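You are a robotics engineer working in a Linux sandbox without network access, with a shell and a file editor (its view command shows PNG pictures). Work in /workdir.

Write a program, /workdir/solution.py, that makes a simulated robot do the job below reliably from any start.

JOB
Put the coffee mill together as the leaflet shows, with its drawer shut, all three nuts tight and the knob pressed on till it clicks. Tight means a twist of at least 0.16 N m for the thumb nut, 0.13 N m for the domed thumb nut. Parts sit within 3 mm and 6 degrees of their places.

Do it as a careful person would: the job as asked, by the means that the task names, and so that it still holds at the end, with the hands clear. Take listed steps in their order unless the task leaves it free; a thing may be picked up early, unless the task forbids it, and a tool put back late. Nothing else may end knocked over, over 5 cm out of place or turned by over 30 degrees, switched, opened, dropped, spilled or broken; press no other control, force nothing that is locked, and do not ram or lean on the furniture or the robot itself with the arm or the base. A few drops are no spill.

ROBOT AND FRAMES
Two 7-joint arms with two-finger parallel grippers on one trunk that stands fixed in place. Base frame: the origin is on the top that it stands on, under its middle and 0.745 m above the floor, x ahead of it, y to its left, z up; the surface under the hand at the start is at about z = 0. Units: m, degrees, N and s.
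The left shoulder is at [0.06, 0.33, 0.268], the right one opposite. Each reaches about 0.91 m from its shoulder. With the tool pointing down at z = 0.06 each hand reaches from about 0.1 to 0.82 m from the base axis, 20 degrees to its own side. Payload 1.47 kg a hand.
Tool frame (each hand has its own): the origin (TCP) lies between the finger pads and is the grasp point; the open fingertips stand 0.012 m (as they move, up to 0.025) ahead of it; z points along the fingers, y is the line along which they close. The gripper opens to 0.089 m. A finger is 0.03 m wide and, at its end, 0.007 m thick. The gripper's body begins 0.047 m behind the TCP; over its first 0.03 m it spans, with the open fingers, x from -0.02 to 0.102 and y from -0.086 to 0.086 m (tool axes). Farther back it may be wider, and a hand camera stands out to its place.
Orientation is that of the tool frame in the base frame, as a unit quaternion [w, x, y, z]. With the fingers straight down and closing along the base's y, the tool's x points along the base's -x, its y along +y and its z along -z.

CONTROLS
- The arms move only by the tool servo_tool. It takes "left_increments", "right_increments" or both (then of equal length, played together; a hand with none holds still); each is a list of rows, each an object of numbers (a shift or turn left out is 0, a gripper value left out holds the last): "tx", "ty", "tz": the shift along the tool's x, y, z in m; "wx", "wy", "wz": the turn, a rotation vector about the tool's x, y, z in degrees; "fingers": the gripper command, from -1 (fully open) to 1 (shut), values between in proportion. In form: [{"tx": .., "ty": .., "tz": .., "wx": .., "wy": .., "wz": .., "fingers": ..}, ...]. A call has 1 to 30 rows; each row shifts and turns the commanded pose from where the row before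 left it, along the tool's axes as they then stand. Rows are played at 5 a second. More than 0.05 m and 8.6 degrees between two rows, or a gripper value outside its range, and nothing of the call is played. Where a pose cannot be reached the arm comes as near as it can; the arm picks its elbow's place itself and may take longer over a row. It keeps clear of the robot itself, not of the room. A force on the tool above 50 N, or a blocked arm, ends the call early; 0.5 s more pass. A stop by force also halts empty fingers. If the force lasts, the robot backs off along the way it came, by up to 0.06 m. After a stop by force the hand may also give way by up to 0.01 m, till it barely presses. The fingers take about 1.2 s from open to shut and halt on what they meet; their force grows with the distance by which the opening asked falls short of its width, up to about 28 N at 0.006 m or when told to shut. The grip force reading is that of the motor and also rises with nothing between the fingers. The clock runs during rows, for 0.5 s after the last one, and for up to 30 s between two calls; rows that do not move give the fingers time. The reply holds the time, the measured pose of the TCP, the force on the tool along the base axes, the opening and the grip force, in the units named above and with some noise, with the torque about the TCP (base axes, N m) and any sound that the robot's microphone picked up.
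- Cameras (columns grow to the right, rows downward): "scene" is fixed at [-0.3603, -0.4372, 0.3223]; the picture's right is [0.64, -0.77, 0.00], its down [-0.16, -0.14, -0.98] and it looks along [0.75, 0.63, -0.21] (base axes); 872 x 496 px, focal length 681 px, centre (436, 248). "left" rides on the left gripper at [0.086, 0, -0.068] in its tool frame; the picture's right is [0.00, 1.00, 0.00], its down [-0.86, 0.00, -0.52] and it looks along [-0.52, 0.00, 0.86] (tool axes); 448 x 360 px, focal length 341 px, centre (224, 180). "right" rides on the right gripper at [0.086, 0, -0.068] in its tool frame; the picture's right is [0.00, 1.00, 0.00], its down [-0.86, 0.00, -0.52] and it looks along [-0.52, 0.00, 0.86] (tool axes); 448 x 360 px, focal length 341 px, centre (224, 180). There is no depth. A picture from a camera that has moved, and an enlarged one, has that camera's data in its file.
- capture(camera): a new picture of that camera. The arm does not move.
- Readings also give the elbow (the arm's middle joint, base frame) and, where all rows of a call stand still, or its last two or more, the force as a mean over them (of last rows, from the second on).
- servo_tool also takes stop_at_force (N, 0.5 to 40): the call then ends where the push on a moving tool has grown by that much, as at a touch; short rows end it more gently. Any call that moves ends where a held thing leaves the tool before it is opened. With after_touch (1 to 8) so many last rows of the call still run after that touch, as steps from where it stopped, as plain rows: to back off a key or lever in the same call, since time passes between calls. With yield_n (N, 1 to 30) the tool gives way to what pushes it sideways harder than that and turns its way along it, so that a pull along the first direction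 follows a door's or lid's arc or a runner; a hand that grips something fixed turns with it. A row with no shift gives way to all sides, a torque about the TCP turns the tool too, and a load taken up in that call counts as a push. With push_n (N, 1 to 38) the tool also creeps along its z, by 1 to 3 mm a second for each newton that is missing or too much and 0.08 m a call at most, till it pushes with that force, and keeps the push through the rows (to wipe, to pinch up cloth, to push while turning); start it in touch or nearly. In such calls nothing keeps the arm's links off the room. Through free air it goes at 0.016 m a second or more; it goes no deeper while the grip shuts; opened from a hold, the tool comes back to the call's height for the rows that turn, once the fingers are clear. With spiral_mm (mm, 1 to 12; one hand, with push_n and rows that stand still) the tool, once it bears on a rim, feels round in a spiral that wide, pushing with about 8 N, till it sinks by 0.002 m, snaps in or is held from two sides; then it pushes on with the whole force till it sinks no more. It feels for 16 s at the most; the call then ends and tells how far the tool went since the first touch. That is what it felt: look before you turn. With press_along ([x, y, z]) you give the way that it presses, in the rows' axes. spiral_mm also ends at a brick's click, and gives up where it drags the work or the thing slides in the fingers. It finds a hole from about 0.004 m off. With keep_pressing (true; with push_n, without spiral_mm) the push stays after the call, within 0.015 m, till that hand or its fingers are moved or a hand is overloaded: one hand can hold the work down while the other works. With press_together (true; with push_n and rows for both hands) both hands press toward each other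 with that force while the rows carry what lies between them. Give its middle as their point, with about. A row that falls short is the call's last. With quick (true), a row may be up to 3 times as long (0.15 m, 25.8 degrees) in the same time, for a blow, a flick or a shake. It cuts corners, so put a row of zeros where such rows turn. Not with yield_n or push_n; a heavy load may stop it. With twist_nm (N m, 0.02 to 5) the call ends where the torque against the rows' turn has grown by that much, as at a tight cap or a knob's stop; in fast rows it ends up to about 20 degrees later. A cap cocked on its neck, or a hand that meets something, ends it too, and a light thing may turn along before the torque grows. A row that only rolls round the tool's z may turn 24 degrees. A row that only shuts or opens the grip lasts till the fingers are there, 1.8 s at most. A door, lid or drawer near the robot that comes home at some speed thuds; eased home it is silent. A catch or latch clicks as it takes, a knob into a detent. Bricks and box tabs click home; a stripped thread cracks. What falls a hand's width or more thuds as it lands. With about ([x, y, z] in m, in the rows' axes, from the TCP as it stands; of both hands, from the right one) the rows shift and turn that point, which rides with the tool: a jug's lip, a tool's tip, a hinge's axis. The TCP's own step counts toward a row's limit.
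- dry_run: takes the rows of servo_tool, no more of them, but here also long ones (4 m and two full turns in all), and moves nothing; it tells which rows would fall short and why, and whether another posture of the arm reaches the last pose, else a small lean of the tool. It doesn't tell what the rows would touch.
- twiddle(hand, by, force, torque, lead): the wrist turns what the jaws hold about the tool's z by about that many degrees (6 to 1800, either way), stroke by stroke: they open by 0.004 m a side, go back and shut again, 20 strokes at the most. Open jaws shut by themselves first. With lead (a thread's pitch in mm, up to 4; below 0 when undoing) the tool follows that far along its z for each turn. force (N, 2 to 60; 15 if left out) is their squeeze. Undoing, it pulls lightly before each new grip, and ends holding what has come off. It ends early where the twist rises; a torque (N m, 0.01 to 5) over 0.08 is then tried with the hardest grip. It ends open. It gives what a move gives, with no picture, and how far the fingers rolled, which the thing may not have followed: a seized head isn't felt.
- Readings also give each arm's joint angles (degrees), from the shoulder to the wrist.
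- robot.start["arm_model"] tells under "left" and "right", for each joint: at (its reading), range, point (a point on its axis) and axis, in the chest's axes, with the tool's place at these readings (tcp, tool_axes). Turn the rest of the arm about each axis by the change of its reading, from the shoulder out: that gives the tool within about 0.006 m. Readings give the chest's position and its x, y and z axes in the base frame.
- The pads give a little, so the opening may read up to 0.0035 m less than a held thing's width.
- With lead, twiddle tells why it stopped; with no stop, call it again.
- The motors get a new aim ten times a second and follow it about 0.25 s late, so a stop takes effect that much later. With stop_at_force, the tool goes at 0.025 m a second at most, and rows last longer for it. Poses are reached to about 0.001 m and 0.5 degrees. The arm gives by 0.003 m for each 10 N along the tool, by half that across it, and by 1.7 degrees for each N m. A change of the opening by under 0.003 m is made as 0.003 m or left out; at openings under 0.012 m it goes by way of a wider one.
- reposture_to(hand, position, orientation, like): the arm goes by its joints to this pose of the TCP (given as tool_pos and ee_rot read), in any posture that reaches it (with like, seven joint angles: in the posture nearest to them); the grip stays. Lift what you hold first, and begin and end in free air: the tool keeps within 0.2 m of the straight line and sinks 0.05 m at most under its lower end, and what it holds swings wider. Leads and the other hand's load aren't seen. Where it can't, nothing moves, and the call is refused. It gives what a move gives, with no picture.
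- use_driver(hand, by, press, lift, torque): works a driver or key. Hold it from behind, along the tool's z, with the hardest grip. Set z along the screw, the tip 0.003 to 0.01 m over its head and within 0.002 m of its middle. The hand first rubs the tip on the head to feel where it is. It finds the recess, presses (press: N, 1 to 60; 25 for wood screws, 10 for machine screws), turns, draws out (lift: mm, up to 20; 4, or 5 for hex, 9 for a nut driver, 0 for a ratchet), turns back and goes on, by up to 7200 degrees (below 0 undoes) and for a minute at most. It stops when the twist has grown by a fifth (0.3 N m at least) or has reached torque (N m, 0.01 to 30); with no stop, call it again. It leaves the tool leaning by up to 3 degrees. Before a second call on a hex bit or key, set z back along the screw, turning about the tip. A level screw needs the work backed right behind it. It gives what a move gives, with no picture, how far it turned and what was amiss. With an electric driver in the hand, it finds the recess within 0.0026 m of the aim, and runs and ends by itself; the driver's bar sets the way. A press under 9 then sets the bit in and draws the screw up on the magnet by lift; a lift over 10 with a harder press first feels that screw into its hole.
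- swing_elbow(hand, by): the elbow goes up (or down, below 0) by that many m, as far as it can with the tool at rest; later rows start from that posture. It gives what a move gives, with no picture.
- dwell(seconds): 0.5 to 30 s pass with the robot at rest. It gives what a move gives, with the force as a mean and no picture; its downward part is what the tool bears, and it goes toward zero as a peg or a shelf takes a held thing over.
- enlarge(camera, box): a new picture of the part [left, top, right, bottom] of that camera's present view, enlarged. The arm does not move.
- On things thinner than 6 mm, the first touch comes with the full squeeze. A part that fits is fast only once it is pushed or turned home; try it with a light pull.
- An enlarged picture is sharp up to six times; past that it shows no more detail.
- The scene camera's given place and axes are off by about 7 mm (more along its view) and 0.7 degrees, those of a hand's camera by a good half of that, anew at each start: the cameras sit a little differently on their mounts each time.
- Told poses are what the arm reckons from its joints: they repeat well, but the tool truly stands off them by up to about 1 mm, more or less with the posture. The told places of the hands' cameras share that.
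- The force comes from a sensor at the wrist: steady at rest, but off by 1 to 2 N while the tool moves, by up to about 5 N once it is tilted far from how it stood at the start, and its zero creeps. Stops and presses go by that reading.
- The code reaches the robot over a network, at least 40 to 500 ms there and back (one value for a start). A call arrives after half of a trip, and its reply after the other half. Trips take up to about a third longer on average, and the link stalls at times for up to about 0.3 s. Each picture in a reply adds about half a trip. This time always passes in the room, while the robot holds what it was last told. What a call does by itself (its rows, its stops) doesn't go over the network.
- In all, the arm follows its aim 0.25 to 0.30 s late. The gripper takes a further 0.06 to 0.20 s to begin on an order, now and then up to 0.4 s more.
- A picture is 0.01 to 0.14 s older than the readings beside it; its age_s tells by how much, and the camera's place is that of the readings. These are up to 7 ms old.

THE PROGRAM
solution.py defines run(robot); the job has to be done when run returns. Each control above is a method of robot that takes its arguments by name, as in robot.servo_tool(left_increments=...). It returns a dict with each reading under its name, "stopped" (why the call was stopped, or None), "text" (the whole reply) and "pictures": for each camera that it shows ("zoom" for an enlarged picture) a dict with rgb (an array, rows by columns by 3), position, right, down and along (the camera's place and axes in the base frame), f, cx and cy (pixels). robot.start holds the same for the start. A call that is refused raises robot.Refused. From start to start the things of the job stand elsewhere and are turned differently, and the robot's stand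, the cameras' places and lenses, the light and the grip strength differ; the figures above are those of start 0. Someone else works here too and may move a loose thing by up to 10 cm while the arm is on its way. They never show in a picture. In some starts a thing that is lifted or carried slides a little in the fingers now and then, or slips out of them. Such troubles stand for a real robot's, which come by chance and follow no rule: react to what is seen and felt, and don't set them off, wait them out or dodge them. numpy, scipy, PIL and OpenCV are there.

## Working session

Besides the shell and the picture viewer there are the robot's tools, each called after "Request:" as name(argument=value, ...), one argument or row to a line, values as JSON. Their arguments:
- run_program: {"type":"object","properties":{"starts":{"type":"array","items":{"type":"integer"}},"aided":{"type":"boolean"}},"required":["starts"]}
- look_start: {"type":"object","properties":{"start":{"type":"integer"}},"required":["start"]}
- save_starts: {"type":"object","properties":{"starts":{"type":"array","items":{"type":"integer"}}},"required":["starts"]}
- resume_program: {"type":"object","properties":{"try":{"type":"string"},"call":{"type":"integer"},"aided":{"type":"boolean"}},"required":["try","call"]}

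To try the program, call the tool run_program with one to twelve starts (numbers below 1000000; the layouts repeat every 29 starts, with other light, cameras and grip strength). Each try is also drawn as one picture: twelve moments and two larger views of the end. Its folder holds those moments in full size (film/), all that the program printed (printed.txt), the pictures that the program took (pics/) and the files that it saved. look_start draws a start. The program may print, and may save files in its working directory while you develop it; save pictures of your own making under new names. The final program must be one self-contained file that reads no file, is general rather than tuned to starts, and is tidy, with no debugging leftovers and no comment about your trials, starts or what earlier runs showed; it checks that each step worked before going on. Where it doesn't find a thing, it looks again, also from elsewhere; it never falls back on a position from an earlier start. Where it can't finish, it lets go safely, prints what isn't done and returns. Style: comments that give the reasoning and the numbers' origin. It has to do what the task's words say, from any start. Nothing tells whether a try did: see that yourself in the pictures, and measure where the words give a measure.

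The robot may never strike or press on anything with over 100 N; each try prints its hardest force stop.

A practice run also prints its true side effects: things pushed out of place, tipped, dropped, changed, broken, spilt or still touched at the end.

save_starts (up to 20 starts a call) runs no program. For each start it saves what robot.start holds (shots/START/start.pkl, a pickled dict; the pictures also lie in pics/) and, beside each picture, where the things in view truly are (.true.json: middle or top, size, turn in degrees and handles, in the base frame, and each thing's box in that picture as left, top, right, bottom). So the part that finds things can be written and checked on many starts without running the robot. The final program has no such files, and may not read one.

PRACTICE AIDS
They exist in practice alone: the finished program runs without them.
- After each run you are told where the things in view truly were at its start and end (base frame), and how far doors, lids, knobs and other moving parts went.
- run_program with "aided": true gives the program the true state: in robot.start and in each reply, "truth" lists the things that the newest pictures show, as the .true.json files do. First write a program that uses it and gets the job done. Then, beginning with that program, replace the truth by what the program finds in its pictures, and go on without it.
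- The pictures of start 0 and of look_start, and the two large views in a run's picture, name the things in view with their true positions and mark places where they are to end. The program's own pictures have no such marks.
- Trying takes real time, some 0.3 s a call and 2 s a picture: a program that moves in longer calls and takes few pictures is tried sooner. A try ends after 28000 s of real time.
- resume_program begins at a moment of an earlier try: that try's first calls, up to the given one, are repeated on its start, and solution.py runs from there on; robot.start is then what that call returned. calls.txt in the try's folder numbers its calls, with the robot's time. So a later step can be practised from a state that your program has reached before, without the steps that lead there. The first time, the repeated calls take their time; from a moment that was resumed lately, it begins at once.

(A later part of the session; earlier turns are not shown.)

View /workdir/runs/038_start154/film.png

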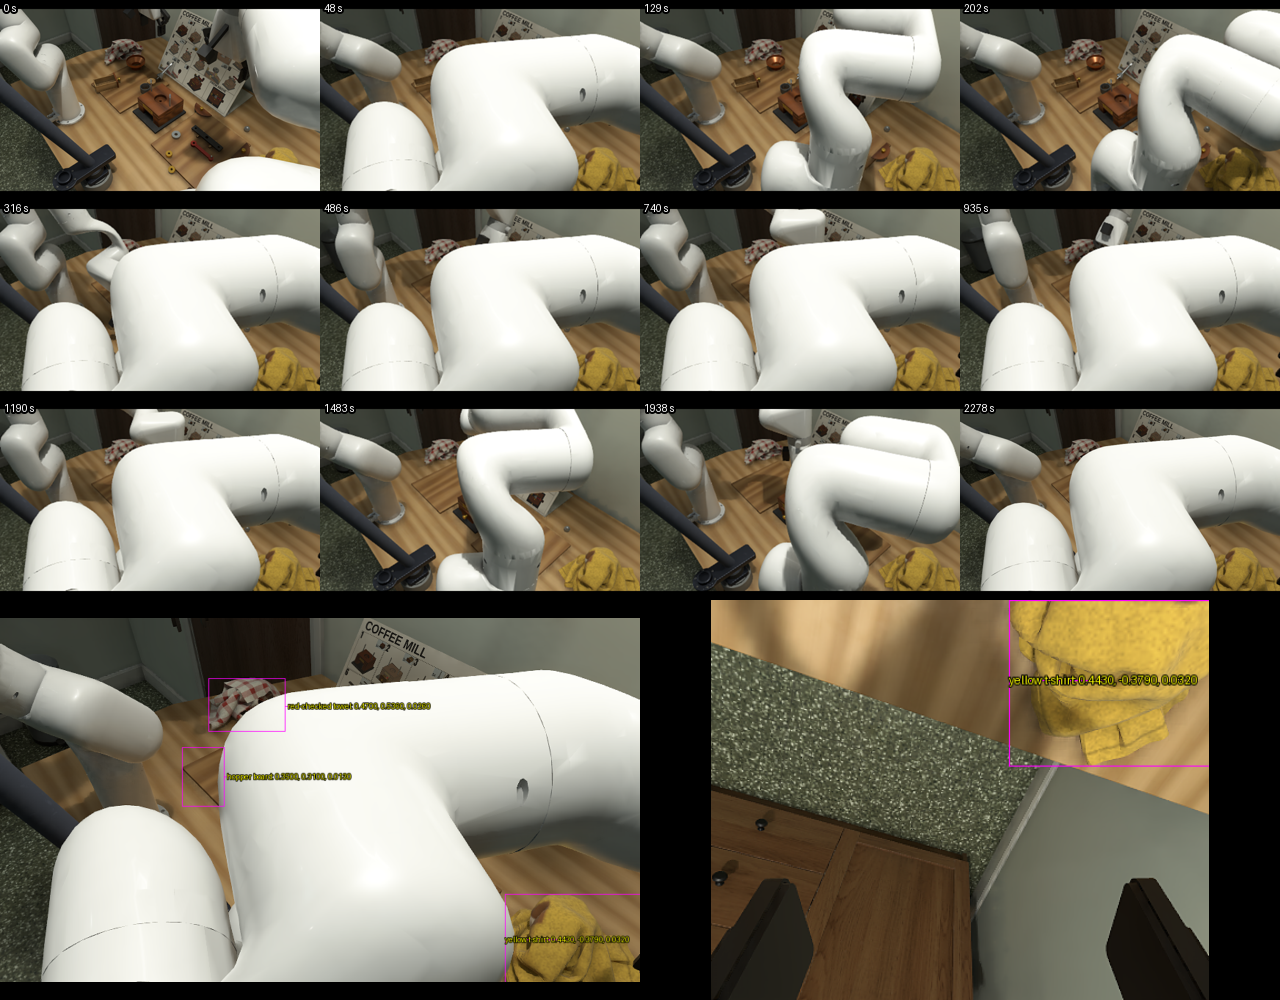

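```bash
cd /workdir && cat tmp/q2.py | head -50; sed -n 1,122p src/b_parts.py
```

```text
import sys; sys.path.insert(0,'tmp')
from q1 import *
def upto(run,k):
    b=get(run,'found'); sc=b.scene
    for p in sc.parts:
        if p.shape is KNOB and abs(tilt_of(p.pose)-90)<25: p.pose=spun(p.pose,p.middle,swing(p.pose[:3,2],p.pose[:3,2]*[1,1,0]))
        p.pose=sc.rested(p.shape,p.pose)
    for p in sc.parts[:k]:
        if p.shape is DRAWER: p.due=shift(-CASE_HALF,0,PLINTH_TOP)
        elif p.shape is CRANK: p.due=inv(sc.case.pose)@b.crank_at(CRANK_HEADING)
        else:
            s=b.seat_for(p); p.due=inv(sc.case.pose)@s.base.pose@s.places[0]
        p.pose=sc.case.pose@p.due; p.done=True
    return b
def plot(b,f='tmp/m.png',extra=()):
    sc=b.scene; k=.9; im=np.full((int(760*k),int(1300*k),3),255,np.uint8)
    def px(P): return np.c_[(700-P[:,1])*k,(700-P[:,0])*k].astype(int)
    for (u,v) in px(CELLS[~sc.bare]): cv2.circle(im,(u,v),2,(225,225,225),-1)
    for sh,po in sc.solids():
        if sh is WALL: continue
        if isinstance(sh,Heap):
            for u,v in px(sh.skin): cv2.circle(im,(u,v),1,(0,160,255),-1)
            continue
        for u,v in px(apply(po,sh.points)): cv2.circle(im,(u,v),0,(0,0,0),-1)
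    for P in extra:
        for u,v in px(np.atleast_2d(P)): cv2.circle(im,(u,v),3,(0,0,255),-1)
    for x in range(0,700,100): cv2.putText(im,str(x),(2,int((700-x)*k)),0,.4,(255,0,0),1)
    for y in range(-500,700,100): cv2.putText(im,str(y),(int((700-y)*k),12),0,.4,(255,0,0),1)
    if f: cv2.imwrite(f,im)
    return im
if __name__=='__main__':
    ims=[]
    for run,k in(('027_start6',12),('027_start9',12),('028_start27',5),('027_start2',5)):
        b=upto(run,k)
        for p in b.scene.parts[k:k+2]: print(run,p.name,p.middle,p.pose[:3,2],round(tilt_of(p.pose)),'low',round(lowest(p.shape,p.pose),1),'spots',b.scene.free_spots(p,[]))
        print(' case',b.scene.case.pose[:2,3],heading(b.scene.case.pose[:,0]))
        ims.append(cv2.resize(plot(b,None,[b.scene.parts[k].middle]+b.scene.free_spots(b.scene.parts[k],[])),None,fx=.7,fy=.7,interpolation=cv2.INTER_AREA))
    show(ims,2)
# ---------------------------------------------------------------------------------------------
# The kit, measured on enlarged pictures.  Each part has its origin under it, on the axis of the
# mill, and stands as it will in the mill, whose x points from the drawer to the back.
# ---------------------------------------------------------------------------------------------
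POST_Y, POST_TOP = 55.0, 142.0
CASE_HALF, CASE_TOP, PLINTH_TOP = 64.0, 80.0, 12.0
CRANK_ARM = 80.0
BOARD_TOP = 10.0


def segment(radius, chord):
    t = np.linspace(-1, 1, 28) * np.arccos(chord / radius)
    return radius * np.c_[np.cos(t), np.sin(t)]


def rounded(half, low, high, radius):
    t = np.radians([0, 30, 60, 90, 90, 120, 150, 180, 180, 210, 240, 270, 270, 300, 330, 360])
    middles = [(half - radius, high - radius), (radius - half, high - radius),
               (radius - half, low + radius), (half - radius, low + radius)]
    return np.repeat(middles, 4, 0) + radius * np.c_[np.cos(t), np.sin(t)]


def pin(radius, low, high, **more):
    return lathe((0, low), (radius, low), (radius, high - 1), (radius - 1, high), (0, high), **more)


# The plinth's edges are rounded by 3 mm; the box that has the same outline from above is a little smaller.
CASE = Shape(
    box(-89.6, 73.6, -73.6, 73.6, 1.4, 10.6, stuff="grey"),
    box(-63.7, 63.7, -63.7, 63.7, PLINTH_TOP, 79.7, stuff="brown"), box(-63.8, 32, -30.3, 30.3, 11.9, 47.7, hole=True),
    lathe((0, 79.8), (25, 79.8), (23.4, 78.3), (23.4, 66.3), (5.6, 66.3), (4, 65), (4, 58), (0, 58), hole=True),
    *(pin(2.9, 79.7, POST_TOP, at=shift(y=y), stuff="grey") for y in (-POST_Y, POST_Y)), cell=1.5)
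DRAWER = Shape(
    box(0, 93.3, -28, 28, 0, 34.2, stuff="wood"), box(0, 89.1, -24, 24, 4.4, 34.25, hole=True),
    box(0, 93.35, -24, 24, 31.1, 34.25, hole=True), box(-6.3, 0, -33.8, 33.8, 0.4, 38.5, stuff="brown"),
    lathe((0, 0), (4, 0), (4, 8.8), (7, 8.8), (8, 9.8), (8, 16), (6.5, 17.5), (0, 17.5),
          at=shift(-6.3, 0, 21.4) @ turn(Y, -90), stuff="brass"), cell=1.0)
SQUARE = Shape(box(-3.3, 3.3, -3.3, 3.3, 89.8, 101.3, stuff="grey"), pin(2.5, 101.3, 112, stuff="grey"), cell=0.25)
SPINDLE = Shape(
    lathe((0, 0), (3, 0), (4, 1), (4, 13.7), (15.5, 13.7), (15.5, 17.5), (7.7, 37.5), (4.9, 37.5), (4.9, 89.8),
          (0, 89.8), stuff="grey"), *SQUARE.pieces, period=0)
RING = Shape(lathe((19.4, 0), (22, 0), (23, 1), (23, 27), (22, 28), (19.4, 28), stuff="grey"), period=0)
HOPPER = Shape(lathe((23.6, 0), (27, 0), (27, 14), (46, 30.7), (46, 42), (43.5, 42), (43.5, 32.6), (23.6, 14.7),
                     stuff="copper"), cell=0.8, period=0)
BRIDGE = Shape(box(-11, 11, -67, 67, 0, 7.8, stuff="grey"), rod(5.6, -0.05, 7.85, hole=True),
               *(rod(3.7, -0.05, 7.85, hole=True, at=shift(y=y)) for y in (-POST_Y, POST_Y)), period=180)
NUT = Shape(lathe((4.1, 0), (6.8, 0), (6.8, 4), (11.4, 4), (11.4, 14), (4.1, 14), (3.2, 13.1), (3.2, 0.9),
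                  stuff="brass"), cell=0.4, period=0)
LID = Shape(
    Piece(segment(46.7, 11.9), (7.2, 10.5), stuff="brown"), Piece(segment(41.6, 12.6), (0, 7.2), stuff="wood"),
    lathe((0, 10.5), (4.9, 10.5), (4.9, 14.8), (5.9, 14.8), (6.9, 15.8), (6.9, 25), (6.3, 26.4), (4.9, 27), (0, 27),
          at=shift(26.7), stuff="brass"))
WHEEL = Shape(lathe((6.4, 0), (16.4, 0), (16.4, 11.8), (6.4, 11.8), (5.5, 10.9), (5.5, 0.9), stuff="grey"),
              cell=0.4, period=0)
CRANK = Shape(
    rod(11, 0, 11, stuff="red"), box(0, CRANK_ARM, -5.8, 5.8, 3.8, 10.9, stuff="red"),
    rod(8, 0, 11, at=shift(CRANK_ARM), stuff="red"), pin(2.9, 11, 23, at=shift(CRANK_ARM), stuff="grey"),
    box(-3.9, 3.9, -3.9, 3.9, -0.05, 11.05, hole=True))
DOME = Shape(lathe((3.5, 0), (10.4, 0), (10.4, 12), (9, 12), (8, 16), (4.9, 19.5), (0, 20.8), (0, 12), (2.7, 12),
                   (2.7, 0.8), stuff="grey"), cell=0.4, period=0)
KNOB = Shape(lathe((4.4, 0), (7.5, 0), (7.5, 2.9), (13, 14), (13.6, 19.7), (13.3, 28), (10.8, 33), (5.3, 35.5),
                   (0, 36), (0, 13), (3.3, 13), (3.3, 1), stuff="ebony"), cell=0.4, period=0)

# What stands round about: two boards that the parts come on, one with a holder and one with two
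# battens, and the leaflet, which leans back.
BOARD = Shape(box(-135, 135, -120, 120, 0, BOARD_TOP, stuff="wood"), cell=2.0)
HOLDER = Shape(lathe((4.5, 10), (19.8, 10), (19.8, 26), (4.5, 26), at=shift(75, -65), stuff="wood"))
BATTENS = Shape(*(box(10, 50, y - 4, y + 4, 10, 18, stuff="wood") for y in (-30, 30)))
LEAFLET = Shape(box(0, 3, -210, 210, 3, 300, at=turn(Y, 27.3), stuff="grey"), cell=3.0)
WALL = Vast(box(0, 90, -1500, 1500, 0, 900), cell=30.0)
LEAFLET_DEPTH = 190.0  # from its foot to the end of its strut, which stands at the wall

# ---------------------------------------------------------------------------------------------
# The hand, in the tool frame: the sizes given with the robot, and the rest from pictures that
# one hand took of the other.  A finger has its origin at the middle of its pad's tip.
# ---------------------------------------------------------------------------------------------
FULL_OPEN = 88.8
CAMERA = shift(86.6, 0, -68.2) @ turn(Y, -31.14) @ turn(Z, 90)
EDGEWISE = turn(X, 90) @ turn(Y, 90)  # for outlines given as (y, z) and drawn out along x
FLATWISE = turn(X, 90)                # for outlines given as (x, z) and drawn out along y
PAD_END = 2.2                         # the rubber ends that far short of the nominal fingertip
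BACKING = box(-8.3, 8.3, 7, 13.9, -44, -12.7)
TIP = Shape(Piece(rounded(14.9, -39.6, -PAD_END, 2.8), (-2, -0.15), at=FLATWISE),
            Piece(rounded(16.3, -41, -2.1, 1.5), (-7, -2), at=FLATWISE), BACKING, cell=0.6)
FINGER = Shape(
    Piece(rounded(16, -41, 0, 2), (-7, 0), at=FLATWISE), BACKING, box(-13, 13, 4, 17, -58, -39),
    Piece([(8, -44), (14, -38), (32, -56), (50, -60), (50, -80), (8, -80)], (-8, 8), at=EDGEWISE), cell=1.0)
PALM = Shape(
    Piece([(-20, -46), (26, -46), (37, -150), (-37, -150)], (-52, 52), at=FLATWISE),
    box(-54, -28, -22, 22, -119, -79), box(68, 106, -14, 14, -94, -60),
    Piece([(30, -130), (30, -112), (75, -80), (85, -92)], (-7, 7), at=FLATWISE),
    rod(50, -290, -150), cell=3.0)


def tip_ahead(opening):
    """The fingers hang on links of 55 mm, so their tips come forward as they shut (12 to 25 mm)."""
    return 12.0 + np.sqrt(55.0 ** 2 - (opening / 2 - 9) ** 2) - 42.05


def fingers(tool, opening):
    return [(FINGER, tool @ turn(Z, side) @ shift(0, opening / 2, tip_ahead(opening))) for side in (0, 180)]


@functools.lru_cache(maxsize=64)
def hull(opening):
    """Points on the hand.  The palm is known less well than the fingers, so it is taken 3 mm larger."""
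    finger = np.vstack([FINGER.points[::2], FINGER.skin[::3]])
    front = lattice(4, (-18, 24), (-50, 50), (-43, -43))  # so dense that the spindle can't pass between
    palm = np.vstack([front, PALM.skin + 3 * PALM.facing, PALM.points[::2] + 3 * PALM.outward[::2]])
    return np.vstack([palm, *(apply(pose, finger) for _, pose in fingers(np.eye(4), opening))])


@functools.lru_cache(maxsize=64)
def sketch(opening):
    """A few of the hand's points: its outermost ones and a sample of the rest."""
    points = hull(opening)
    return np.vstack([points[ConvexHull(points).vertices[::2]], points[::25]])


# The robot's own foot plate, mast and arm bases.
FOOT = Shape(box(-60, 100, -45, 45, 0, 100), rod(40, 0, 420), cell=4.0)
ARM_BASE = Shape(rod(66, 0, 330), cell=4.0)
```

```bash
cd /workdir && for s in 129 135; do echo "== $s"; grep -n -B9 -A3 "Trying again" runs/038_start$s/trace.txt | grep -v "^--$" | cut -c1-210 | grep -v " case \| in hand " ; done
```

```text
== 129
27-#232 watched 0.67 [ 1.2  0.8 -1.6] [-0.4  0.6  0.5] [v5]
31-#240 plinth [-0.1 -0.4 -0.1] [-0.7  0.1  0.7] 
32-#245 slid [-25.    1.5  -0.9] [-1.7 -2.3 -0.7] 
33-#246  
34:Trying again, as the drawer doesn't go in.
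35-#246 to seat drawer 3.9 tilt 15 
36-#259 watched 0.56 [ 0.3 -0.2  0.3] [ 0.1  0.  -0. ] [v9]
179-#937 base bridge bar 0.81 [-0.4  1.1 -0.3] -0.29 [ -0.7   1.  121.8] [v91]
181-#944 fed True [-1.   0.7  8.2] 
183-#951 felt round [1.2 0.  0. ] 0.0 [ 0.  -0.7  7.6] [ 0.3 -0.1 -0.7] 
185-#958 felt round [-1.2  0.   0. ] 0.0 [-0.3  0.4  6.1] [-0.4 -0.2 -0.4] 
187-#961  
188:Trying again, as the half lid doesn't go on.
189-#961 to seat half lid 2.7 tilt 8 
190-#975 watched 0.7 [-0.2 -0.1  0.3] [ 0.7 12.8  0.7] [v96]
274-#1356 crank 0.76 -91.06 0.82 [('case', [321, 94, 71], -93.0), ('crank', [326, 55, 154], -94.0), ('knob', [209, -298, 14], 88.0), ('board', [350, -130, 9], -90.0)] [v148]
275-=== saved s11 at call 1357  t=2596.7 cpu=170
276-real 4217 MB 444
277-#1357 to seat knob 5.4 tilt 45 
278-#1357 plan knob right 5.4 tilt 45 grip [-18.6   0.   25.9] 14 
279-#1370 before pick 0.77 [-0.4  0.2  0.3] 90.0 [v149]
280-#1378 gripped False 0.0 26.8 [ 0.4 -1.6  1. ] 
281-#1380  
282:Trying again, as the grip on the knob failed.
283-#1380 setting down [ 270.1 -128.    23.6] 90.0 6.57 
284-#1380 plan knob right 1.5 tilt 30 grip [-17.7  -6.   18. ] 14 
285-#1389 before pick 0.83 [ 0.3 -0.1 -0.2] 90.0 [v150]
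== 135
64-#402 inspect burr ring [0.83, 0.83] [ 0.4 -0.5 -0.1] 0.0 [('case', [332, 85, 71], -92.0), ('ring', [340, 84, 80], 149.0)] [v25]
65-=== saved s2 at call 403  t=506.1 cpu=85
66-real 599 MB 416
67-#403 to seat hopper 1.3 tilt 0 
68-#403 plan hopper left 1.3 tilt 0 grip [ 0.  43.  57.6] 14 
69-#417 before pick 0.83 [-0.2 -0.3  1.1] 0.0 [v26]
70-#425 gripped False 5.5 5.6 [0.7 0.  0.4] 
72-#430  
73:Trying again, as the hopper slipped out of the fingers.
75-#447 on mill hopper [387.7 129.4 191.3] 0.04 [v29]
76-#452 on mill hopper [314.2 110.5 138.4] 0.0 [v30]
119-#676 inspect bridge bar [0.79, 0.81] [-0.3 -0.2 -0.3] 1.5 [('case', [332, 85, 71], -92.0), ('bar', [339, 85, 126], -92.0)] [v60]
120-=== saved s4 at call 677  t=818.5 cpu=145
121-real 1081 MB 416
122-#677 to seat thumb nut 0.9 tilt 0 
123-#677 plan thumb nut left 0.9 tilt 0 grip [-0.   0.  28.9] 14 
124-#692 before pick 0.87 [ 0.1 -0.6  0.7] 0.0 [v61]
125-#700 gripped False 23.9 23.2 [0.  0.6 0.5] 
127-#705  
128:Trying again, as the thumb nut slipped out of the fingers.
129-#730 candidate thumb nut [248. -36.] (0, 180) 0.91 
130-#730 to seat thumb nut 0.9 tilt 0 
131-#730 plan thumb nut right 0.9 tilt 0 grip [-0.   0.  28.9] 14 
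146-#818 inspect thumb nut [0.88, 0.87] [ 0.2 -0.3  0.9] 0.0 [('case', [332, 85, 71], -92.0), ('nut', [338, 29, 138], -21.0), ('nut', [222, -90, 17], -16.0), ('nut', [308, -170, 20], -134.0)] [v72]
147-=== saved s5 at call 819  t=1128.0 cpu=157
148-real 1548 MB 416
149-#819 to seat thumb nut 0.9 tilt 0 
150-#819 plan thumb nut right 0.9 tilt 0 grip [-0.   0.  28.9] 14 
151-#832 before pick 0.86 [-0.1 -0.2  0.6] 0.0 [v73]
152-#836 gripped False 23.6 23.2 [ 0.1 -0.2 -0.2] 
154-#838  
155:Trying again, as the thumb nut slipped out of the fingers.
156-#848 candidate thumb nut [224. -88.] (0, 180) 0.91 
157-#848 to seat thumb nut 0.9 tilt 0 
158-#848 plan thumb nut left 0.9 tilt 0 grip [-0.   0.  28.9] 14 
180-#988 inspect thumb nut [0.85, 0.85] [ 0.3 -0.  -0. ] 0.0 [('case', [332, 85, 71], -92.0), ('nut', [338, 29, 137], -158.0), ('nut', [342, 139, 137], -138.0), ('nut', [308, -170, 20], -134.0)] [v88]
181-=== saved s6 at call 989  t=1518.4 cpu=171
182-real 2146 MB 416
183-#989 to seat half lid 0.7 tilt 0 
184-#989 plan half lid right 0.7 tilt 0 grip [32.7  0.  38.9] 14 
185-#1003 before pick 0.77 [ 0.   0.5 -0.2] 0.0 [v89]
186-#1011 gripped False 14.1 13.8 [-0.2  0.   0. ] 
188-#1018  
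189:Trying again, as the half lid slipped out of the fingers.
190-#1028 candidate half lid [ 520. -100.] (0, 40) 0.39 
191-#1036 candidate half lid [256. -64.] (0, 40) 0.27 
192-#1044 candidate half lid [ 340. -196.] (0, 40) 0.08 
209-#1156 watched 0.71 [-0.4  1.4 -2. ] [-0.1 -8.2 -0.3] [v97]
212-#1157 base hopper 0.84 [-0.4  0.4  0.4] 0.0 [-0.7 -0.4 80.2] [v100]
213-#1157 base bridge bar 0.72 [-0.6  0.8  0.4] -0.46 [ -1.5   0.6 122.1] [v101]
215-#1169 fed True [0.4 0.6 8.2] 
217-#1172  
218:Trying again, as the half lid doesn't go on.
219-#1172 to seat half lid 1.4 tilt 8 
220-#1194 watched 0.61 [ 1.6 -2.1  1.8] [-0.7 19.4  2.7] [v104]
```

```bash
cd /workdir && grep -E "^#13(7[0-9]) " runs/038_start129/log.txt | sed -E 's/left_[a-z_ ]+: (\[[^]]*\]|[-0-9.]+) \| //g' | cut -c1-520; sed -n 188,232p runs/038_start135/trace.txt | cut -c1-200; sed -n 72,84p runs/038_start135/trace.txt | cut -c1-200
```

```text
#1370 servo_tool {'right_increments': '5 rows'} stopped=None | t: 2618.7 | right_tool_pos: [0.2083, -0.3386, 0.0642] | right_ee_rot: [-0.267, 0.663, 0.644, 0.274] | right_wrist_force: [0.5, -1.1, 1.0] | right_mean force: [0.87, -1.22, 0.95] | right_wrist_torque: [0.02, 0.08, 0.07] | right_gripper_width: 0.0407 | right_gripper_force: 0.0 | right_joint angles: [-45.0, -18.6, -3.1, 172.4, 31.6, 65.3, -159.6] | right_elbow: [0.0269, -0.3012, 0.5619] | right joints allow a turn about the tool's z of: [260.0, -20.0] | ch
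#1371 servo_tool {'right_increments': '3 rows'} stopped=None | t: 2620.7 | right_tool_pos: [0.2082, -0.3372, 0.0642] | right_ee_rot: [-0.262, 0.667, 0.642, 0.273] | right_wrist_force: [0.8, -2.0, 0.9] | right_mean force: [0.67, -1.68, 1.05] | right_wrist_torque: [0.12, 0.11, 0.12] | right_gripper_width: 0.0407 | right_gripper_force: 0.2 | right_joint angles: [-45.0, -19.8, -3.0, 173.2, 31.8, 65.1, -159.1] | right_elbow: [0.0231, -0.297, 0.5611] | right joints allow a turn about the tool's z of: [260.0, -20.0] | che
#1372 servo_tool {'right_increments': '9 rows', 'stop_at_force': 6.0} stopped=None | t: 2622.2 | right_tool_pos: [0.2083, -0.329, 0.0568] | right_ee_rot: [-0.265, 0.666, 0.641, 0.275] | right_wrist_force: [0.6, -1.9, 1.1] | right_wrist_torque: [0.09, 0.08, 0.1] | right_gripper_width: 0.0407 | right_gripper_force: 0.0 | right_joint angles: [-43.5, -18.2, -2.5, 174.0, 34.2, 63.1, -160.0] | right_elbow: [0.0279, -0.303, 0.563] | right hand out of reach, approached as far as the arm can: row 3 (row 3: the arm would mee
#1373 servo_tool {'right_increments': '9 rows', 'stop_at_force': 7.0} stopped=None | t: 2623.4 | right_tool_pos: [0.2086, -0.3294, 0.0567] | right_ee_rot: [-0.265, 0.666, 0.641, 0.275] | right_wrist_force: [0.6, -1.8, 1.1] | right_wrist_torque: [0.08, 0.08, 0.1] | right_gripper_width: 0.0407 | right_gripper_force: 0.0 | right_joint angles: [-43.5, -18.1, -2.5, 174.0, 34.2, 63.0, -160.1] | right_elbow: [0.0279, -0.303, 0.563] | right hand out of reach, approached as far as the arm can: row 1 (row 1: the arm would me
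#1374 servo_tool {'right_increments': '9 rows', 'stop_at_force': 7.0} stopped=None | t: 2624.5 | right_tool_pos: [0.2085, -0.3293, 0.0567] | right_ee_rot: [-0.265, 0.666, 0.641, 0.275] | right_wrist_force: [0.4, -2.0, 1.1] | right_wrist_torque: [0.1, 0.06, 0.08] | right_gripper_width: 0.0407 | right_gripper_force: 0.1 | right_joint angles: [-43.5, -18.1, -2.5, 174.0, 34.2, 63.0, -160.1] | right_elbow: [0.0279, -0.303, 0.563] | right hand out of reach, approached as far as the arm can: row 1 (row 1: the arm would me
#1375 servo_tool {'right_increments': '9 rows', 'stop_at_force': 7.0} stopped=None | t: 2625.7 | right_tool_pos: [0.2086, -0.3293, 0.0567] | right_ee_rot: [-0.265, 0.666, 0.641, 0.275] | right_wrist_force: [0.6, -1.8, 1.1] | right_wrist_torque: [0.09, 0.08, 0.1] | right_gripper_width: 0.0407 | right_gripper_force: 0.1 | right_joint angles: [-43.5, -18.1, -2.5, 174.0, 34.2, 63.0, -160.1] | right_elbow: [0.0279, -0.303, 0.563] | right hand out of reach, approached as far as the arm can: row 1 (row 1: the arm would me
#1376 servo_tool {'right_increments': '9 rows', 'stop_at_force': 7.0} stopped=None | t: 2626.8 | right_tool_pos: [0.2086, -0.3293, 0.0567] | right_ee_rot: [-0.265, 0.666, 0.641, 0.275] | right_wrist_force: [0.9, -1.6, 1.2] | right_wrist_torque: [0.05, 0.11, 0.13] | right_gripper_width: 0.0407 | right_gripper_force: 0.0 | right_joint angles: [-43.5, -18.1, -2.5, 174.0, 34.2, 63.0, -160.1] | right_elbow: [0.0279, -0.303, 0.563] | right hand out of reach, approached as far as the arm can: row 1 (row 1: the arm would m
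#1377 servo_tool {'right_increments': '1 rows'} stopped=None | t: 2628.5 | right_tool_pos: [0.2085, -0.3293, 0.0567] | right_ee_rot: [-0.265, 0.666, 0.641, 0.275] | right_wrist_force: [0.6, -1.7, 1.2] | right_mean force: [0.55, -1.77, 1.09] | right_wrist_torque: [0.07, 0.08, 0.09] | right_gripper_width: 0.0 | right_gripper_force: 18.3 | right_joint angles: [-43.5, -18.1, -2.5, 174.0, 34.2, 63.0, -160.1] | right_elbow: [0.0289, -0.3032, 0.5629] | right joints allow a turn about the tool's z of: [240.0, -20.0] | ches
#1378 servo_tool {'right_increments': '1 rows'} stopped=None | t: 2629.6 | right_tool_pos: [0.2085, -0.3293, 0.0567] | right_ee_rot: [-0.265, 0.666, 0.641, 0.275] | right_wrist_force: [0.4, -1.6, 1.0] | right_mean force: [0.52, -1.74, 1.1] | right_wrist_torque: [0.07, 0.06, 0.08] | right_gripper_width: 0.0 | right_gripper_force: 18.4 | right_joint angles: [-43.5, -18.1, -2.5, 174.0, 34.2, 63.0, -160.1] | right_elbow: [0.0289, -0.3032, 0.5629] | right joints allow a turn about the tool's z of: [240.0, -20.0] | chest
#1379 servo_tool {'right_increments': '1 rows'} stopped=None | t: 2631.6 | right_tool_pos: [0.2085, -0.3293, 0.0566] | right_ee_rot: [-0.265, 0.666, 0.641, 0.275] | right_wrist_force: [0.5, -1.5, 1.1] | right_mean force: [0.52, -1.7, 1.05] | right_wrist_torque: [0.05, 0.08, 0.09] | right_gripper_width: 0.0412 | right_gripper_force: 0.2 | right_joint angles: [-43.5, -18.1, -2.5, 174.0, 34.2, 63.0, -160.1] | right_elbow: [0.0289, -0.3032, 0.5629] | right joints allow a turn about the tool's z of: [240.0, -20.0] | che
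#1018  
Trying again, as the half lid slipped out of the fingers.
#1028 candidate half lid [ 520. -100.] (0, 40) 0.39 
#1036 candidate half lid [256. -64.] (0, 40) 0.27 
#1044 candidate half lid [ 340. -196.] (0, 40) 0.08 
#1049 candidate half lid [ 372. -192.] (0, 40) 0.25 
#1057 candidate half lid [ 340. -484.] (0, 40) 0.0 
#1065 candidate half lid [ 520. -100.] (50, 180) 0.81 
#1065 setting down [554.1 -67.9  -7.2] 35.0 6.19 
#1065 plan half lid left 2.5 tilt 14 grip [42.8 -4.3 35.3] 14 
#1081 before pick 0.78 [ 0.3 -0.3 -0.6] 79.9 [v91]
#1087 gripped False 14.1 13.8 [ 0.1  1.  -0.5] 
#1088 in hand 0.85 [-0.6 -0.   0.4] [-0.5  1.2 -0.2] [v92]
#1104 fed True [0.  0.1 0.6] 
#1115 set down half lid 0.81 [-5.3 -2.1 -8.4] 0 [v93]
#1115 to seat half lid 0.7 tilt 0 
#1115 plan half lid right 0.7 tilt 0 grip [32.7  0.  38.9] 14 
#1124 before pick 0.77 [-0.5  0.6 -0. ] 0.0 [v94]
#1132 gripped False 14.1 13.8 [ 0.   0.  -0.2] 
#1133 in hand 0.74 [-0.4  0.2  0.1] [0.6 0.8 0.4] [v95]
#1143 in hand 0.83 [-0.4  0.   0.1] [-0.  -4.   0.1] [v96]
#1156 watched 0.71 [-0.4  1.4 -2. ] [-0.1 -8.2 -0.3] [v97]
#1157 in hand 0.68 [-0.5 -0.1 -0.1] [-0.5 -6.5 -0.3] [v98]
#1157 case 0.8 [ 0.9 -0.5  0.2] -0.15 [v99]
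#1157 base hopper 0.84 [-0.4  0.4  0.4] 0.0 [-0.7 -0.4 80.2] [v100]
#1157 base bridge bar 0.72 [-0.6  0.8  0.4] -0.46 [ -1.5   0.6 122.1] [v101]
#1168 in hand 0.46 [0.3 0.  0.3] [-0.  -1.2  0.1] [v102]
#1169 fed True [0.4 0.6 8.2] 
#1171 in hand 0.36 [-0.1  0.   0.1] [-0.  -0.7  0.1] [v103]
#1172  
Trying again, as the half lid doesn't go on.
#1172 to seat half lid 1.4 tilt 8 
#1194 watched 0.61 [ 1.6 -2.1  1.8] [-0.7 19.4  2.7] [v104]
#1195 in hand 0.69 [-0.2  0.3  0.9] [-0.1  1.2  0.5] [v105]
#1195 case 0.79 [-0.4 -0.1  0.3] -0.23 [v106]
#1195 base hopper 0.83 [ 0.2 -0.1 -0.5] 0.0 [-0.6 -0.5 79.8] [v107]
#1195 base bridge bar 0.79 [ 0.9  0.2 -0.5] 0.85 [ -0.6   0.8 121.6] [v108]
#1207 in hand 0.74 [-0.2  0.   0.5] [-0.1 -1.   0.3] [v109]
#1208 fed False [ 0.1 -0.2  0.7] 
#1209 home [0.2 0.1 0.5] 0.39 [-0.5 -1.7  3.9] 
#1220 case 0.83 [-1.   0.4 -0.2] 0.43 [v110]
#1220 inspect half lid [0.85, 0.85] [ 1.4  0.  -0. ] 1.4 [('case', [332, 85, 71], -92.0), ('lid', [450, -68, 24], -90.0), ('lid', [370, 83, 129], -93.0)] [v111]
=== saved s7 at call 1221  t=1848.7 cpu=272
real 2621 MB 452
#1221 to seat half lid 0.8 tilt 0 
#430  
Trying again, as the hopper slipped out of the fingers.
#442 case 0.77 [ 0.  -0.4 -0.1] -0.14 [v28]
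#447 on mill hopper [387.7 129.4 191.3] 0.04 [v29]
#452 on mill hopper [314.2 110.5 138.4] 0.0 [v30]
#457 on mill hopper [393.7  86.5 123.9] 0.0 [v31]
#461 on mill hopper [273.2 105.1 150.3] 0.0 [v32]
#468 candidate hopper [444.  80.] (0, 180) 0.78 
#468 to seat hopper 1.3 tilt 30 
#468 plan hopper right 1.3 tilt 5 grip [-4.6 43.  58. ] 14 
#477 before pick 0.86 [0.4 0.4 0.6] 25.2 [v33]
#485 gripped False 4.4 5.6 [ 0.5 -0.4  0.3] 
#486 in hand 0.57 [ 0.4  0.5 -0.6] [-0.3  0.7 -0.2] [v34]
```

```bash
cd /workdir && cat src/e_find.py
```

```text
# ---------------------------------------------------------------------------------------------
# Finding things: colour suggests spots, a scan of the edges suggests poses there, and the pose
# that the pictures bear out best after fitting is taken.
# ---------------------------------------------------------------------------------------------
TABLE = ((60, 660), (-540, 660))  # the x and y that are searched: what the two hands reach
GRID = 4.0
CELLS = np.stack(np.meshgrid(*(np.arange(a, b, GRID) for a, b in TABLE), 0, indexing="ij"), -1)[:, :, 0]


def best_views(pictures, point, blockers, count=4):
    """The pictures that show the point unhidden and most centrally."""
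    around = point + 12.0 * np.array([X, -X, Y, -Y, Z])
    ranked = [(-p.shows(around, blockers).sum() + norm((p.project(point) - p.size / 2) / p.size), p) for p in pictures]
    return [p for rank, p in sorted(ranked, key=lambda r: r[0])[:count] if rank < -1]


def stuff_maps(pictures, height, blockers):
    """What the pictures say each cell of the table is made of, if it lies at that height."""
    points = (CELLS + height * Z).reshape(-1, 3)
    total, count = np.zeros((len(points), len(STUFFS)), np.float32), np.full(len(points), 0.5, np.float32)
    for picture in pictures:
        seen = picture.shows(points, blockers)
        total[seen] += picture.stuff_at(points[seen])
        count[seen] += 1
    return (total / count[:, None]).reshape(*CELLS.shape[:2], -1)


def anchor(shape):
    """The middle of a shape's coloured faces, which is what the maps show of it."""
    return shape.skin[shape.stuff != "wood"].mean(0)


def spots(shape, levels, count):
    """Where the maps hold the shape's colours, in its size, with other colours round about."""
    half = int(shape.radius / GRID) + 8
    coloured, merit = shape.stuff != "wood", 0
    for spin in np.arange(0, shape.period or 1, 15):
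        flat = apply(turn(Z, spin), shape.skin - anchor(shape))[:, :2]
        i, j = np.clip(np.rint(flat / GRID).astype(int) + half, 0, 2 * half).T
        stencils = {}
        for stuff in set(shape.stuff[coloured]):
            inside = np.zeros((2 * half + 1,) * 2, np.float32)
            inside[i[shape.stuff == stuff], j[shape.stuff == stuff]] = 1
            around = cv2.dilate(inside, np.ones((9, 9))) - cv2.dilate(inside, np.ones((3, 3)))
            stencils[STUFFS.index(stuff)] = np.sqrt(inside.sum()) * (inside / inside.sum() - around / around.sum())
        for maps in levels:
            merit = np.maximum(merit, sum(cv2.filter2D(maps[..., k], -1, s) for k, s in stencils.items()))
    # Parts lie on wood, so a spot amid cloth or beyond the table's edge counts for less.
    nearby = cv2.blur(levels[0], (2 * half + 5,) * 2)
    merit = merit * (nearby[..., 0] + 0.02) / (nearby.sum(-1) + 0.02)
    peaks = np.argwhere((merit == ndimage.maximum_filter(merit, 9)) & (merit > 0.1 * merit.max()))
    peaks = peaks[np.argsort(-merit[tuple(peaks.T)])[:count]]
    return peaks * GRID + [TABLE[0][0], TABLE[1][0]]


def attitudes(shape, least, most):
    """The ways a shape may be turned, with its axis between so many degrees off the vertical."""
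    step = np.clip(560 / shape.radius, 6, 24)  # about 10 mm at its far end
    spins = np.arange(0, shape.period, step) if shape.period else [0]
    tilt_step = 20 if shape.period else step
    for tilt in np.linspace(least, most, int(np.ceil((most - least) / tilt_step)) + 1):
        count = max(1, round(360 * np.sin(np.radians(tilt)) / tilt_step))
        for bearing, spin in itertools.product(np.arange(count) * 360 / count, spins):
            yield turn(Z, bearing) @ turn(Y, tilt) @ turn(Z, spin - bearing)


def lowest(shape, pose):
    return float((shape.points @ pose[2, :3]).min() + pose[2, 3])


def tilt_of(pose):
    return angle(pose[:3, 2], Z)


def guesses(shape, spot, pictures, tilts, blockers, reach=15.0, heights=(0, 19), count=4):
    """The likeliest poses of a shape that rests near the spot, on the table or on a board."""
    within = np.clip(shape.radius / 16, 1.8, 5)
    shifts = lattice(1.4 * within, (-reach, reach), (-reach, reach), heights)
    found = []
    for pose in attitudes(shape, *tilts):
        x, y, _ = apply(pose, anchor(shape))
        pose = shift(spot[0] - x, spot[1] - y, -lowest(shape, pose)) @ pose
        merit = scan(shape, pose, shifts, pictures, within, blockers)
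        found.append((merit.max(), shift(shifts[merit.argmax()]) @ pose))
    found.sort(key=lambda f: -f[0])
    return [pose for _, pose in found[:count]]


def belief(shape, pose, pictures, blockers):
    """How well edges and colours bear a pose out: true ones get over 0.5, false ones well under.

    Light can falsify a colour, so the better the edges fit, the less that counts.
    """
    if lowest(shape, pose) < -4:
        return 0.0
    edges = agreement(shape, pose, pictures, blockers)
    return edges * min(1.0, colour_match(shape, pose, pictures, blockers) / 0.4 + 3 * max(0.0, edges - 0.65))


def settle(shape, poses, pictures, blockers, slack=None):
    """Fits the shape from each of the poses, and gives the best belief with its pose."""
    reaches = (5, 3.5, 2.5, 2, 1.5, 1.2, 0.8, 0.6)[0 if shape.radius > 40 else 2:]
    fitted = [fit(shape, pose, pictures, reaches, slack, blockers) for pose in poses]
    return likeliest((belief(shape, pose, pictures, blockers), pose) for pose in fitted)


FLAT = (10, 10, 1, 0.2, 0.2, 10)  # slack for what stands flat on the table


def find_flat(shape, pictures, blockers, spins, count):
    """For big things that colour doesn't give away: poses from a scan of the whole table, the best first."""
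    shifts = lattice(11, *((a - 360, b - 360) for a, b in TABLE), (0, 0))
    poses = [shift(360, 360) @ turn(Z, spin) for spin in spins]
    merit = np.array([scan(shape, pose, shifts, pictures, 7, most=50) for pose in poses])
    found = []
    for _ in range(count):
        turned, moved = np.unravel_index(merit.argmax(), merit.shape)
        alike = np.abs(wrap(np.subtract(spins, spins[turned]), 180)) < 40
        merit[np.ix_(alike, norm(shifts - shifts[moved], axis=1) < 100)] = -1
        pose = fit(shape, shift(shifts[moved]) @ poses[turned], pictures, (9, 6, 4), FLAT, blockers)
        # Long edges fit anywhere along their length, so it is slid both ways till the others fit too.
        for axis in (0, 1, 0):
            slides = np.outer(np.arange(-180, 181, 3), pose[:3, axis])
            pose = shift(slides[scan(shape, pose, slides, pictures, 3, blockers, 200).argmax()]) @ pose
        pose = fit(shape, pose, pictures, (5, 3, 2, 1.5), FLAT, blockers)
        found.append((agreement(shape, pose, pictures, blockers, 1.0), pose))
    return sorted(found, key=lambda f: -f[0])


def overlap(shape, pose, solids):
    """How deep the shape would reach into other things."""
    points = apply(pose, shape.skin)
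    return -min((other.distance(apply(inv(at), points)).min() for other, at in solids), default=0.0)


def ribs_up(ring, pictures):
    """Whether the ribs inside the burr ring, which belong in its lower half, are in the upper one."""
    t = np.radians(np.arange(0, 360, 1.5))
    ripples = []
    for z in (8, 20):
        points, steps = apply(ring, np.c_[18.6 * np.cos(t), 18.6 * np.sin(t), np.full(len(t), z)]), [0.0]
        for picture in pictures:
            seen = picture.shows(points, [(RING, ring)])
            grey = sample(log_colour(picture.rgb)[..., 0], picture.project(points)[None])[0]
            steps += list(np.abs(grey - (np.roll(grey, 4) + np.roll(grey, -4)) / 2)[seen])
        ripples.append(np.median(steps))
    return ripples[1] > 1.5 * ripples[0]


def levelled(shape, pose, pictures, blockers):
    """The pose with the part's axis plumb or level, as it is on a flat top, if the pictures allow for that."""
    axis, tilt = pose[:3, 2], tilt_of(pose)
    if not shape.period and shape.radius < 30 and abs(tilt - 90) < 25:
        # Seen from the side, the outline of a short round part hardly shows which end is nearer.
        to = unit(axis * [1, 1, 0])
    elif min(tilt, 180 - tilt) < max(1.2, 80 / shape.radius):
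        to = Z * np.sign(axis[2])
    else:
        return pose
    level = spun(pose, apply(pose, shape.middle), swing(axis, to))
    level = fit(shape, level, pictures, (1.2, 0.8, 0.6, 0.5), (5, 5, 5, 0.01, 0.01, 10), blockers)
    loss = agreement(shape, pose, pictures, blockers) - agreement(shape, level, pictures, blockers)
    return level if loss < 0.06 else pose


def recognise(shape, spot, pictures, tilts, blockers, heights=(0, 19)):
    """The belief in the shape's best pose near that spot, and that pose."""
    if not pictures:
        return 0.0, None
    reach = 15 if shape.radius < 50 else 22
    sure, pose = settle(shape, guesses(shape, spot, pictures, tilts, blockers, reach, heights), pictures, blockers)
    pose = levelled(shape, pose, pictures, blockers) if sure > 0.4 else pose
    if shape in (RING, BRIDGE, WHEEL):
        # Their outlines are the same either way up, and only for the ring does it matter.
        over = shift(shape.middle) @ turn(X, 180) @ shift(-shape.middle)
        pose = pose @ over if tilt_of(pose) > 90 else pose
        pose = pose @ over if shape is RING and ribs_up(pose, pictures) else pose
    return (sure if overlap(shape, pose, blockers) < 4 else 0.0), pose


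def footprint(shape, pose, margin):
    """The cells of the table that a thing covers."""
    cells = np.rint((apply(pose, shape.skin)[:, :2] - CELLS[0, 0, :2]) / GRID).astype(int)
    cells = cells[((cells >= 0) & (cells < CELLS.shape[:2])).all(1)]
    free = np.ones(CELLS.shape[:2], np.uint8)
    free[tuple(cells.T)] = 0
    return cv2.distanceTransform(free, cv2.DIST_L2, 3) <= margin / GRID


def covered(solids, margin):
    return np.any([np.zeros(CELLS.shape[:2], bool)] + [footprint(*solid, margin) for solid in solids], axis=0)


def on_map(cells, points):
    """What a map of the table holds at the points, or at its border where they lie beyond it."""
    index = np.clip(np.rint((points - CELLS[0, 0])[..., :2] / GRID), 0, np.array(cells.shape) - 1)
    return cells[tuple(index.astype(int).T)]


def depth_in(cells):
    """How far each of the marked cells lies from the nearest that isn't."""
    return GRID * ndimage.distance_transform_edt(np.pad(cells, 1))[1:-1, 1:-1]


class Heap:
    """A crumpled cloth on the marked cells, taken to rise at 45 degrees to 60 mm.  It can stand in for a Shape.

    A part may lie against its edge, so its outer 12 mm only count as a tight squeeze.
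    """

    def __init__(self, cells):
        self.inside, self.skin, self.cell = depth_in(cells) - depth_in(~cells), CELLS[cells], 0.0
        low, self.high = self.skin.min(0), self.skin.max(0) + 60 * Z
        self.middle, self.radius = (low + self.high) / 2, norm(self.high - low) / 2

    def distance(self, points):
        distance = np.maximum(0.7 * (points[:, 2] - on_map(self.inside, points)), points[:, 2] - 60)
        return np.where(distance < -12, distance, np.maximum(distance, 1.0))

    exact = distance


class Thing:
    def __init__(self, name, shape, pose=None, sites=()):
        self.name, self.shape, self.pose, self.sites = name, shape, pose, sites
        self.due = None      # its place in the mill's frame, once it is on the mill
        self.done = False    # whether its step is finished and checked
        self.missed_at = None
        self.failures = []   # the tool poses (with their hands) at which taking or fitting it failed

    @property
    def middle(self):
        return apply(self.pose, self.shape.middle)

    def awkwardness(self, hand, tool):
        """The strain of that pose, and more if the like has failed with this thing before."""
        near = [apart(tool, pose) for failed, pose in self.failures if failed is hand]
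        return hand.strain(tool) + 2.0 * sum(far < 40 and turned < 25 for far, turned in near)

    def lose(self):
        self.missed_at, self.pose, self.due = self.middle, None, None


class Scene:
    """What is known to stand where."""

    SURE = 0.55  # in close pictures, true poses get 0.6 to 0.9, and a wrong shape hardly 0.5

    def __init__(self, parts, shoulders):
        self.case, self.leaflet = Thing("case", CASE), Thing("leaflet", LEAFLET)
        self.parts, self.boards, self.heaps = parts, [], []
        self.fixtures = [Thing("robot", FOOT, np.eye(4))] + [Thing("robot", ARM_BASE, shift(*s[:2])) for s in shoulders]
        self.bare = np.zeros(CELLS.shape[:2], bool)

    def blockers(self, *but):
        things = (self.case, self.leaflet, *self.fixtures, *self.parts)
        return [(t.shape, t.pose) for t in things if t.pose is not None and t not in but]

    def solids(self, *but):
        wall = [] if self.leaflet.pose is None else [(WALL, shift(self.leaflet.pose[0, 3] + LEAFLET_DEPTH))]
        return self.blockers(*but) + [(t.shape, t.pose) for t in self.boards + self.heaps] + wall

    @property
    def mill(self):
        return [self.case] + [part for part in self.parts if part.due is not None]

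    def rested(self, shape, pose):
        """Pictures give heights to about 1 mm, so a part is taken to touch the board or table that it is that near."""
        points = apply(pose, shape.points)
        over_boards = [board.shape.exact(apply(inv(board.pose), points)).min() for board in self.boards]
        above = min([points[:, 2].min(), *over_boards])
        return shift(z=-above) @ pose if abs(above) < 2.5 else pose

    def move_mill(self, pose):
        for part in self.mill[1:]:
            part.pose = pose @ inv(self.case.pose) @ part.pose
        self.case.pose = pose

    def find_case(self, pictures):
        best = (0.35, None)
        for spot in spots(CASE, [stuff_maps(pictures, CASE_TOP, ())], 4):
            views = best_views(pictures, np.r_[spot, CASE_TOP], (), 5)
            if views and best[0] < self.SURE:
                poses = guesses(CASE, spot, views, (0, 0), (), 28, (CASE.low[2],) * 2, 8)
                best = likeliest([best, settle(CASE, poses, views, (), FLAT)])
        if best[1] is not None:
            self.move_mill(best[1])
        return best[1] is not None

    def find_surroundings(self, pictures):
        sure, pose = find_flat(LEAFLET, pictures, self.blockers(self.leaflet), range(-24, 25, 3), 4)[0]
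        if sure < 0.3:
            raise Setback("the leaflet wasn't found")
        self.leaflet.pose = pose
        blockers, self.boards, tops = self.blockers(), [], [HOLDER, BATTENS]
        for sure, pose in find_flat(BOARD, pictures, blockers, range(-90, 90, 6), 10):
            if tops and sure > 0.35 and all(norm(pose[:2, 3] - board.pose[:2, 3]) > 235 for board in self.boards):
                # What stands on a board tells which of the two it is, and which way round.
                kinds = [(top, pose @ turn(Z, spin)) for top in tops for spin in (0, 180)]
                top, pose = max(kinds, key=lambda kind: agreement(*kind, pictures, blockers, 1.5))
                tops.remove(top)
                self.boards += [Thing("board", BOARD, pose), Thing("stand", top, pose)]
        # Cloth, the room beyond the table and whatever wasn't seen don't look like wood.  Thin streaks are glare.
        other = cv2.blur(stuff_maps(pictures, 5, blockers)[..., STUFFS.index("wood")], (3, 3)) < 0.4
        self.bare = ~ndimage.binary_opening(other, np.ones((6, 6))) & (CELLS[..., 0] < self.leaflet.pose[0, 3] + 60)

    def find_parts(self, pictures, look_closer):
        """Looks for the parts whose places aren't known.

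        What stands upright and plain to see is taken first, which leaves few spots for the rest.
        """
        levels = [stuff_maps(pictures, height, self.blockers()) for height in (8, 20, 32)]

        def account_for(shape, pose):
            for maps in levels:
                maps[footprint(shape, pose, 8)] = 0

        for blocker in self.blockers():
            account_for(*blocker)
        for tilts, count in (((0, 0), 3), ((0, 40), 5), ((50, 180), 3)):
            for part in sorted((p for p in self.parts if p.pose is None), key=lambda p: -p.shape.radius):
                shape = part.shape
                # A round part has few ways to lie, so all of them are tried early.
                ways = (0, 180) if not shape.period and (shape.radius < 30 or tilts[1]) else tilts
                for spot in spots(shape, levels, count):
                    blockers, point = self.blockers(), np.r_[spot, 15]
                    if not tilts[1]:
                        sure, pose = recognise(shape, spot, best_views(pictures, point, blockers), ways, blockers)
                        if sure < 0.5:
                            continue
                        point = apply(pose, shape.middle)
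                    sure, pose = recognise(shape, spot, look_closer(point, shape.radius + 14), ways, blockers)
                    trace("candidate", part.name, spot, ways, round(sure, 2))
                    if sure > self.SURE - 0.07 * (shape.radius > 50):  # a large outline fits less by chance
                        part.pose = self.rested(shape, pose)
                        account_for(shape, pose)
                        self.bare |= footprint(shape, pose, 10)
                        break

    def find_heaps(self):
        """What is neither bare wood nor a known thing, and is over 60 mm across, is kept away from."""
        big = covered([solid for solid in self.blockers() if solid[0].radius > 90], 16)
        other = ~self.bare & ~big & (CELLS[..., 0] < self.leaflet.pose[0, 3] + 60)
        blobs, _ = ndimage.label(ndimage.binary_opening(other, np.ones((6, 6))))
        labels = np.unique(blobs[depth_in(blobs > 0) > 30])
        self.heaps = [Thing("cloth", Heap(blobs == label), np.eye(4)) for label in labels]
        # A part that is seen aslant smears its colour over the wood round it.
        self.bare |= other & ~np.isin(blobs, labels) & covered([s for s in self.blockers() if s[0].radius <= 90], 35)

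    def free_spots(self, part, keep_off):
        """Places with room for the part and a hand, the best first, and the map of level wood that is free.

        A board is better than the table, since a leaning hand can reach down beside it.
        """
        on_board = covered([(t.shape, t.pose) for t in self.boards], 6)
        level = ndimage.binary_erosion(on_board, iterations=3) | ~on_board
        big = [solid for solid in self.solids(part) if solid[0].radius > 90 and solid[0] not in (BOARD, WALL)]
        small = [solid for solid in self.solids(part) if solid[0].radius <= 90]
        free = self.bare & level & ~covered(small, 8) & ~covered(big + keep_off, 40)
        room, radius = depth_in(free), part.shape.radius
        cost = np.where(room > min(radius + 5, 40), np.maximum(radius + 40 - room, 0) / 10, np.inf)
        cost += (norm(CELLS - part.middle, axis=-1) + norm(CELLS - self.case.pose[:3, 3], axis=-1)) / 200 - on_board
        found = []
        while len(found) < 6 and cost.min() < np.inf:
            cell = np.unravel_index(cost.argmin(), cost.shape)
            found.append(CELLS[cell] + on_board[cell] * BOARD_TOP * Z)
            cost[norm(CELLS - CELLS[cell], axis=-1) < 90] = np.inf
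        return found, free
```

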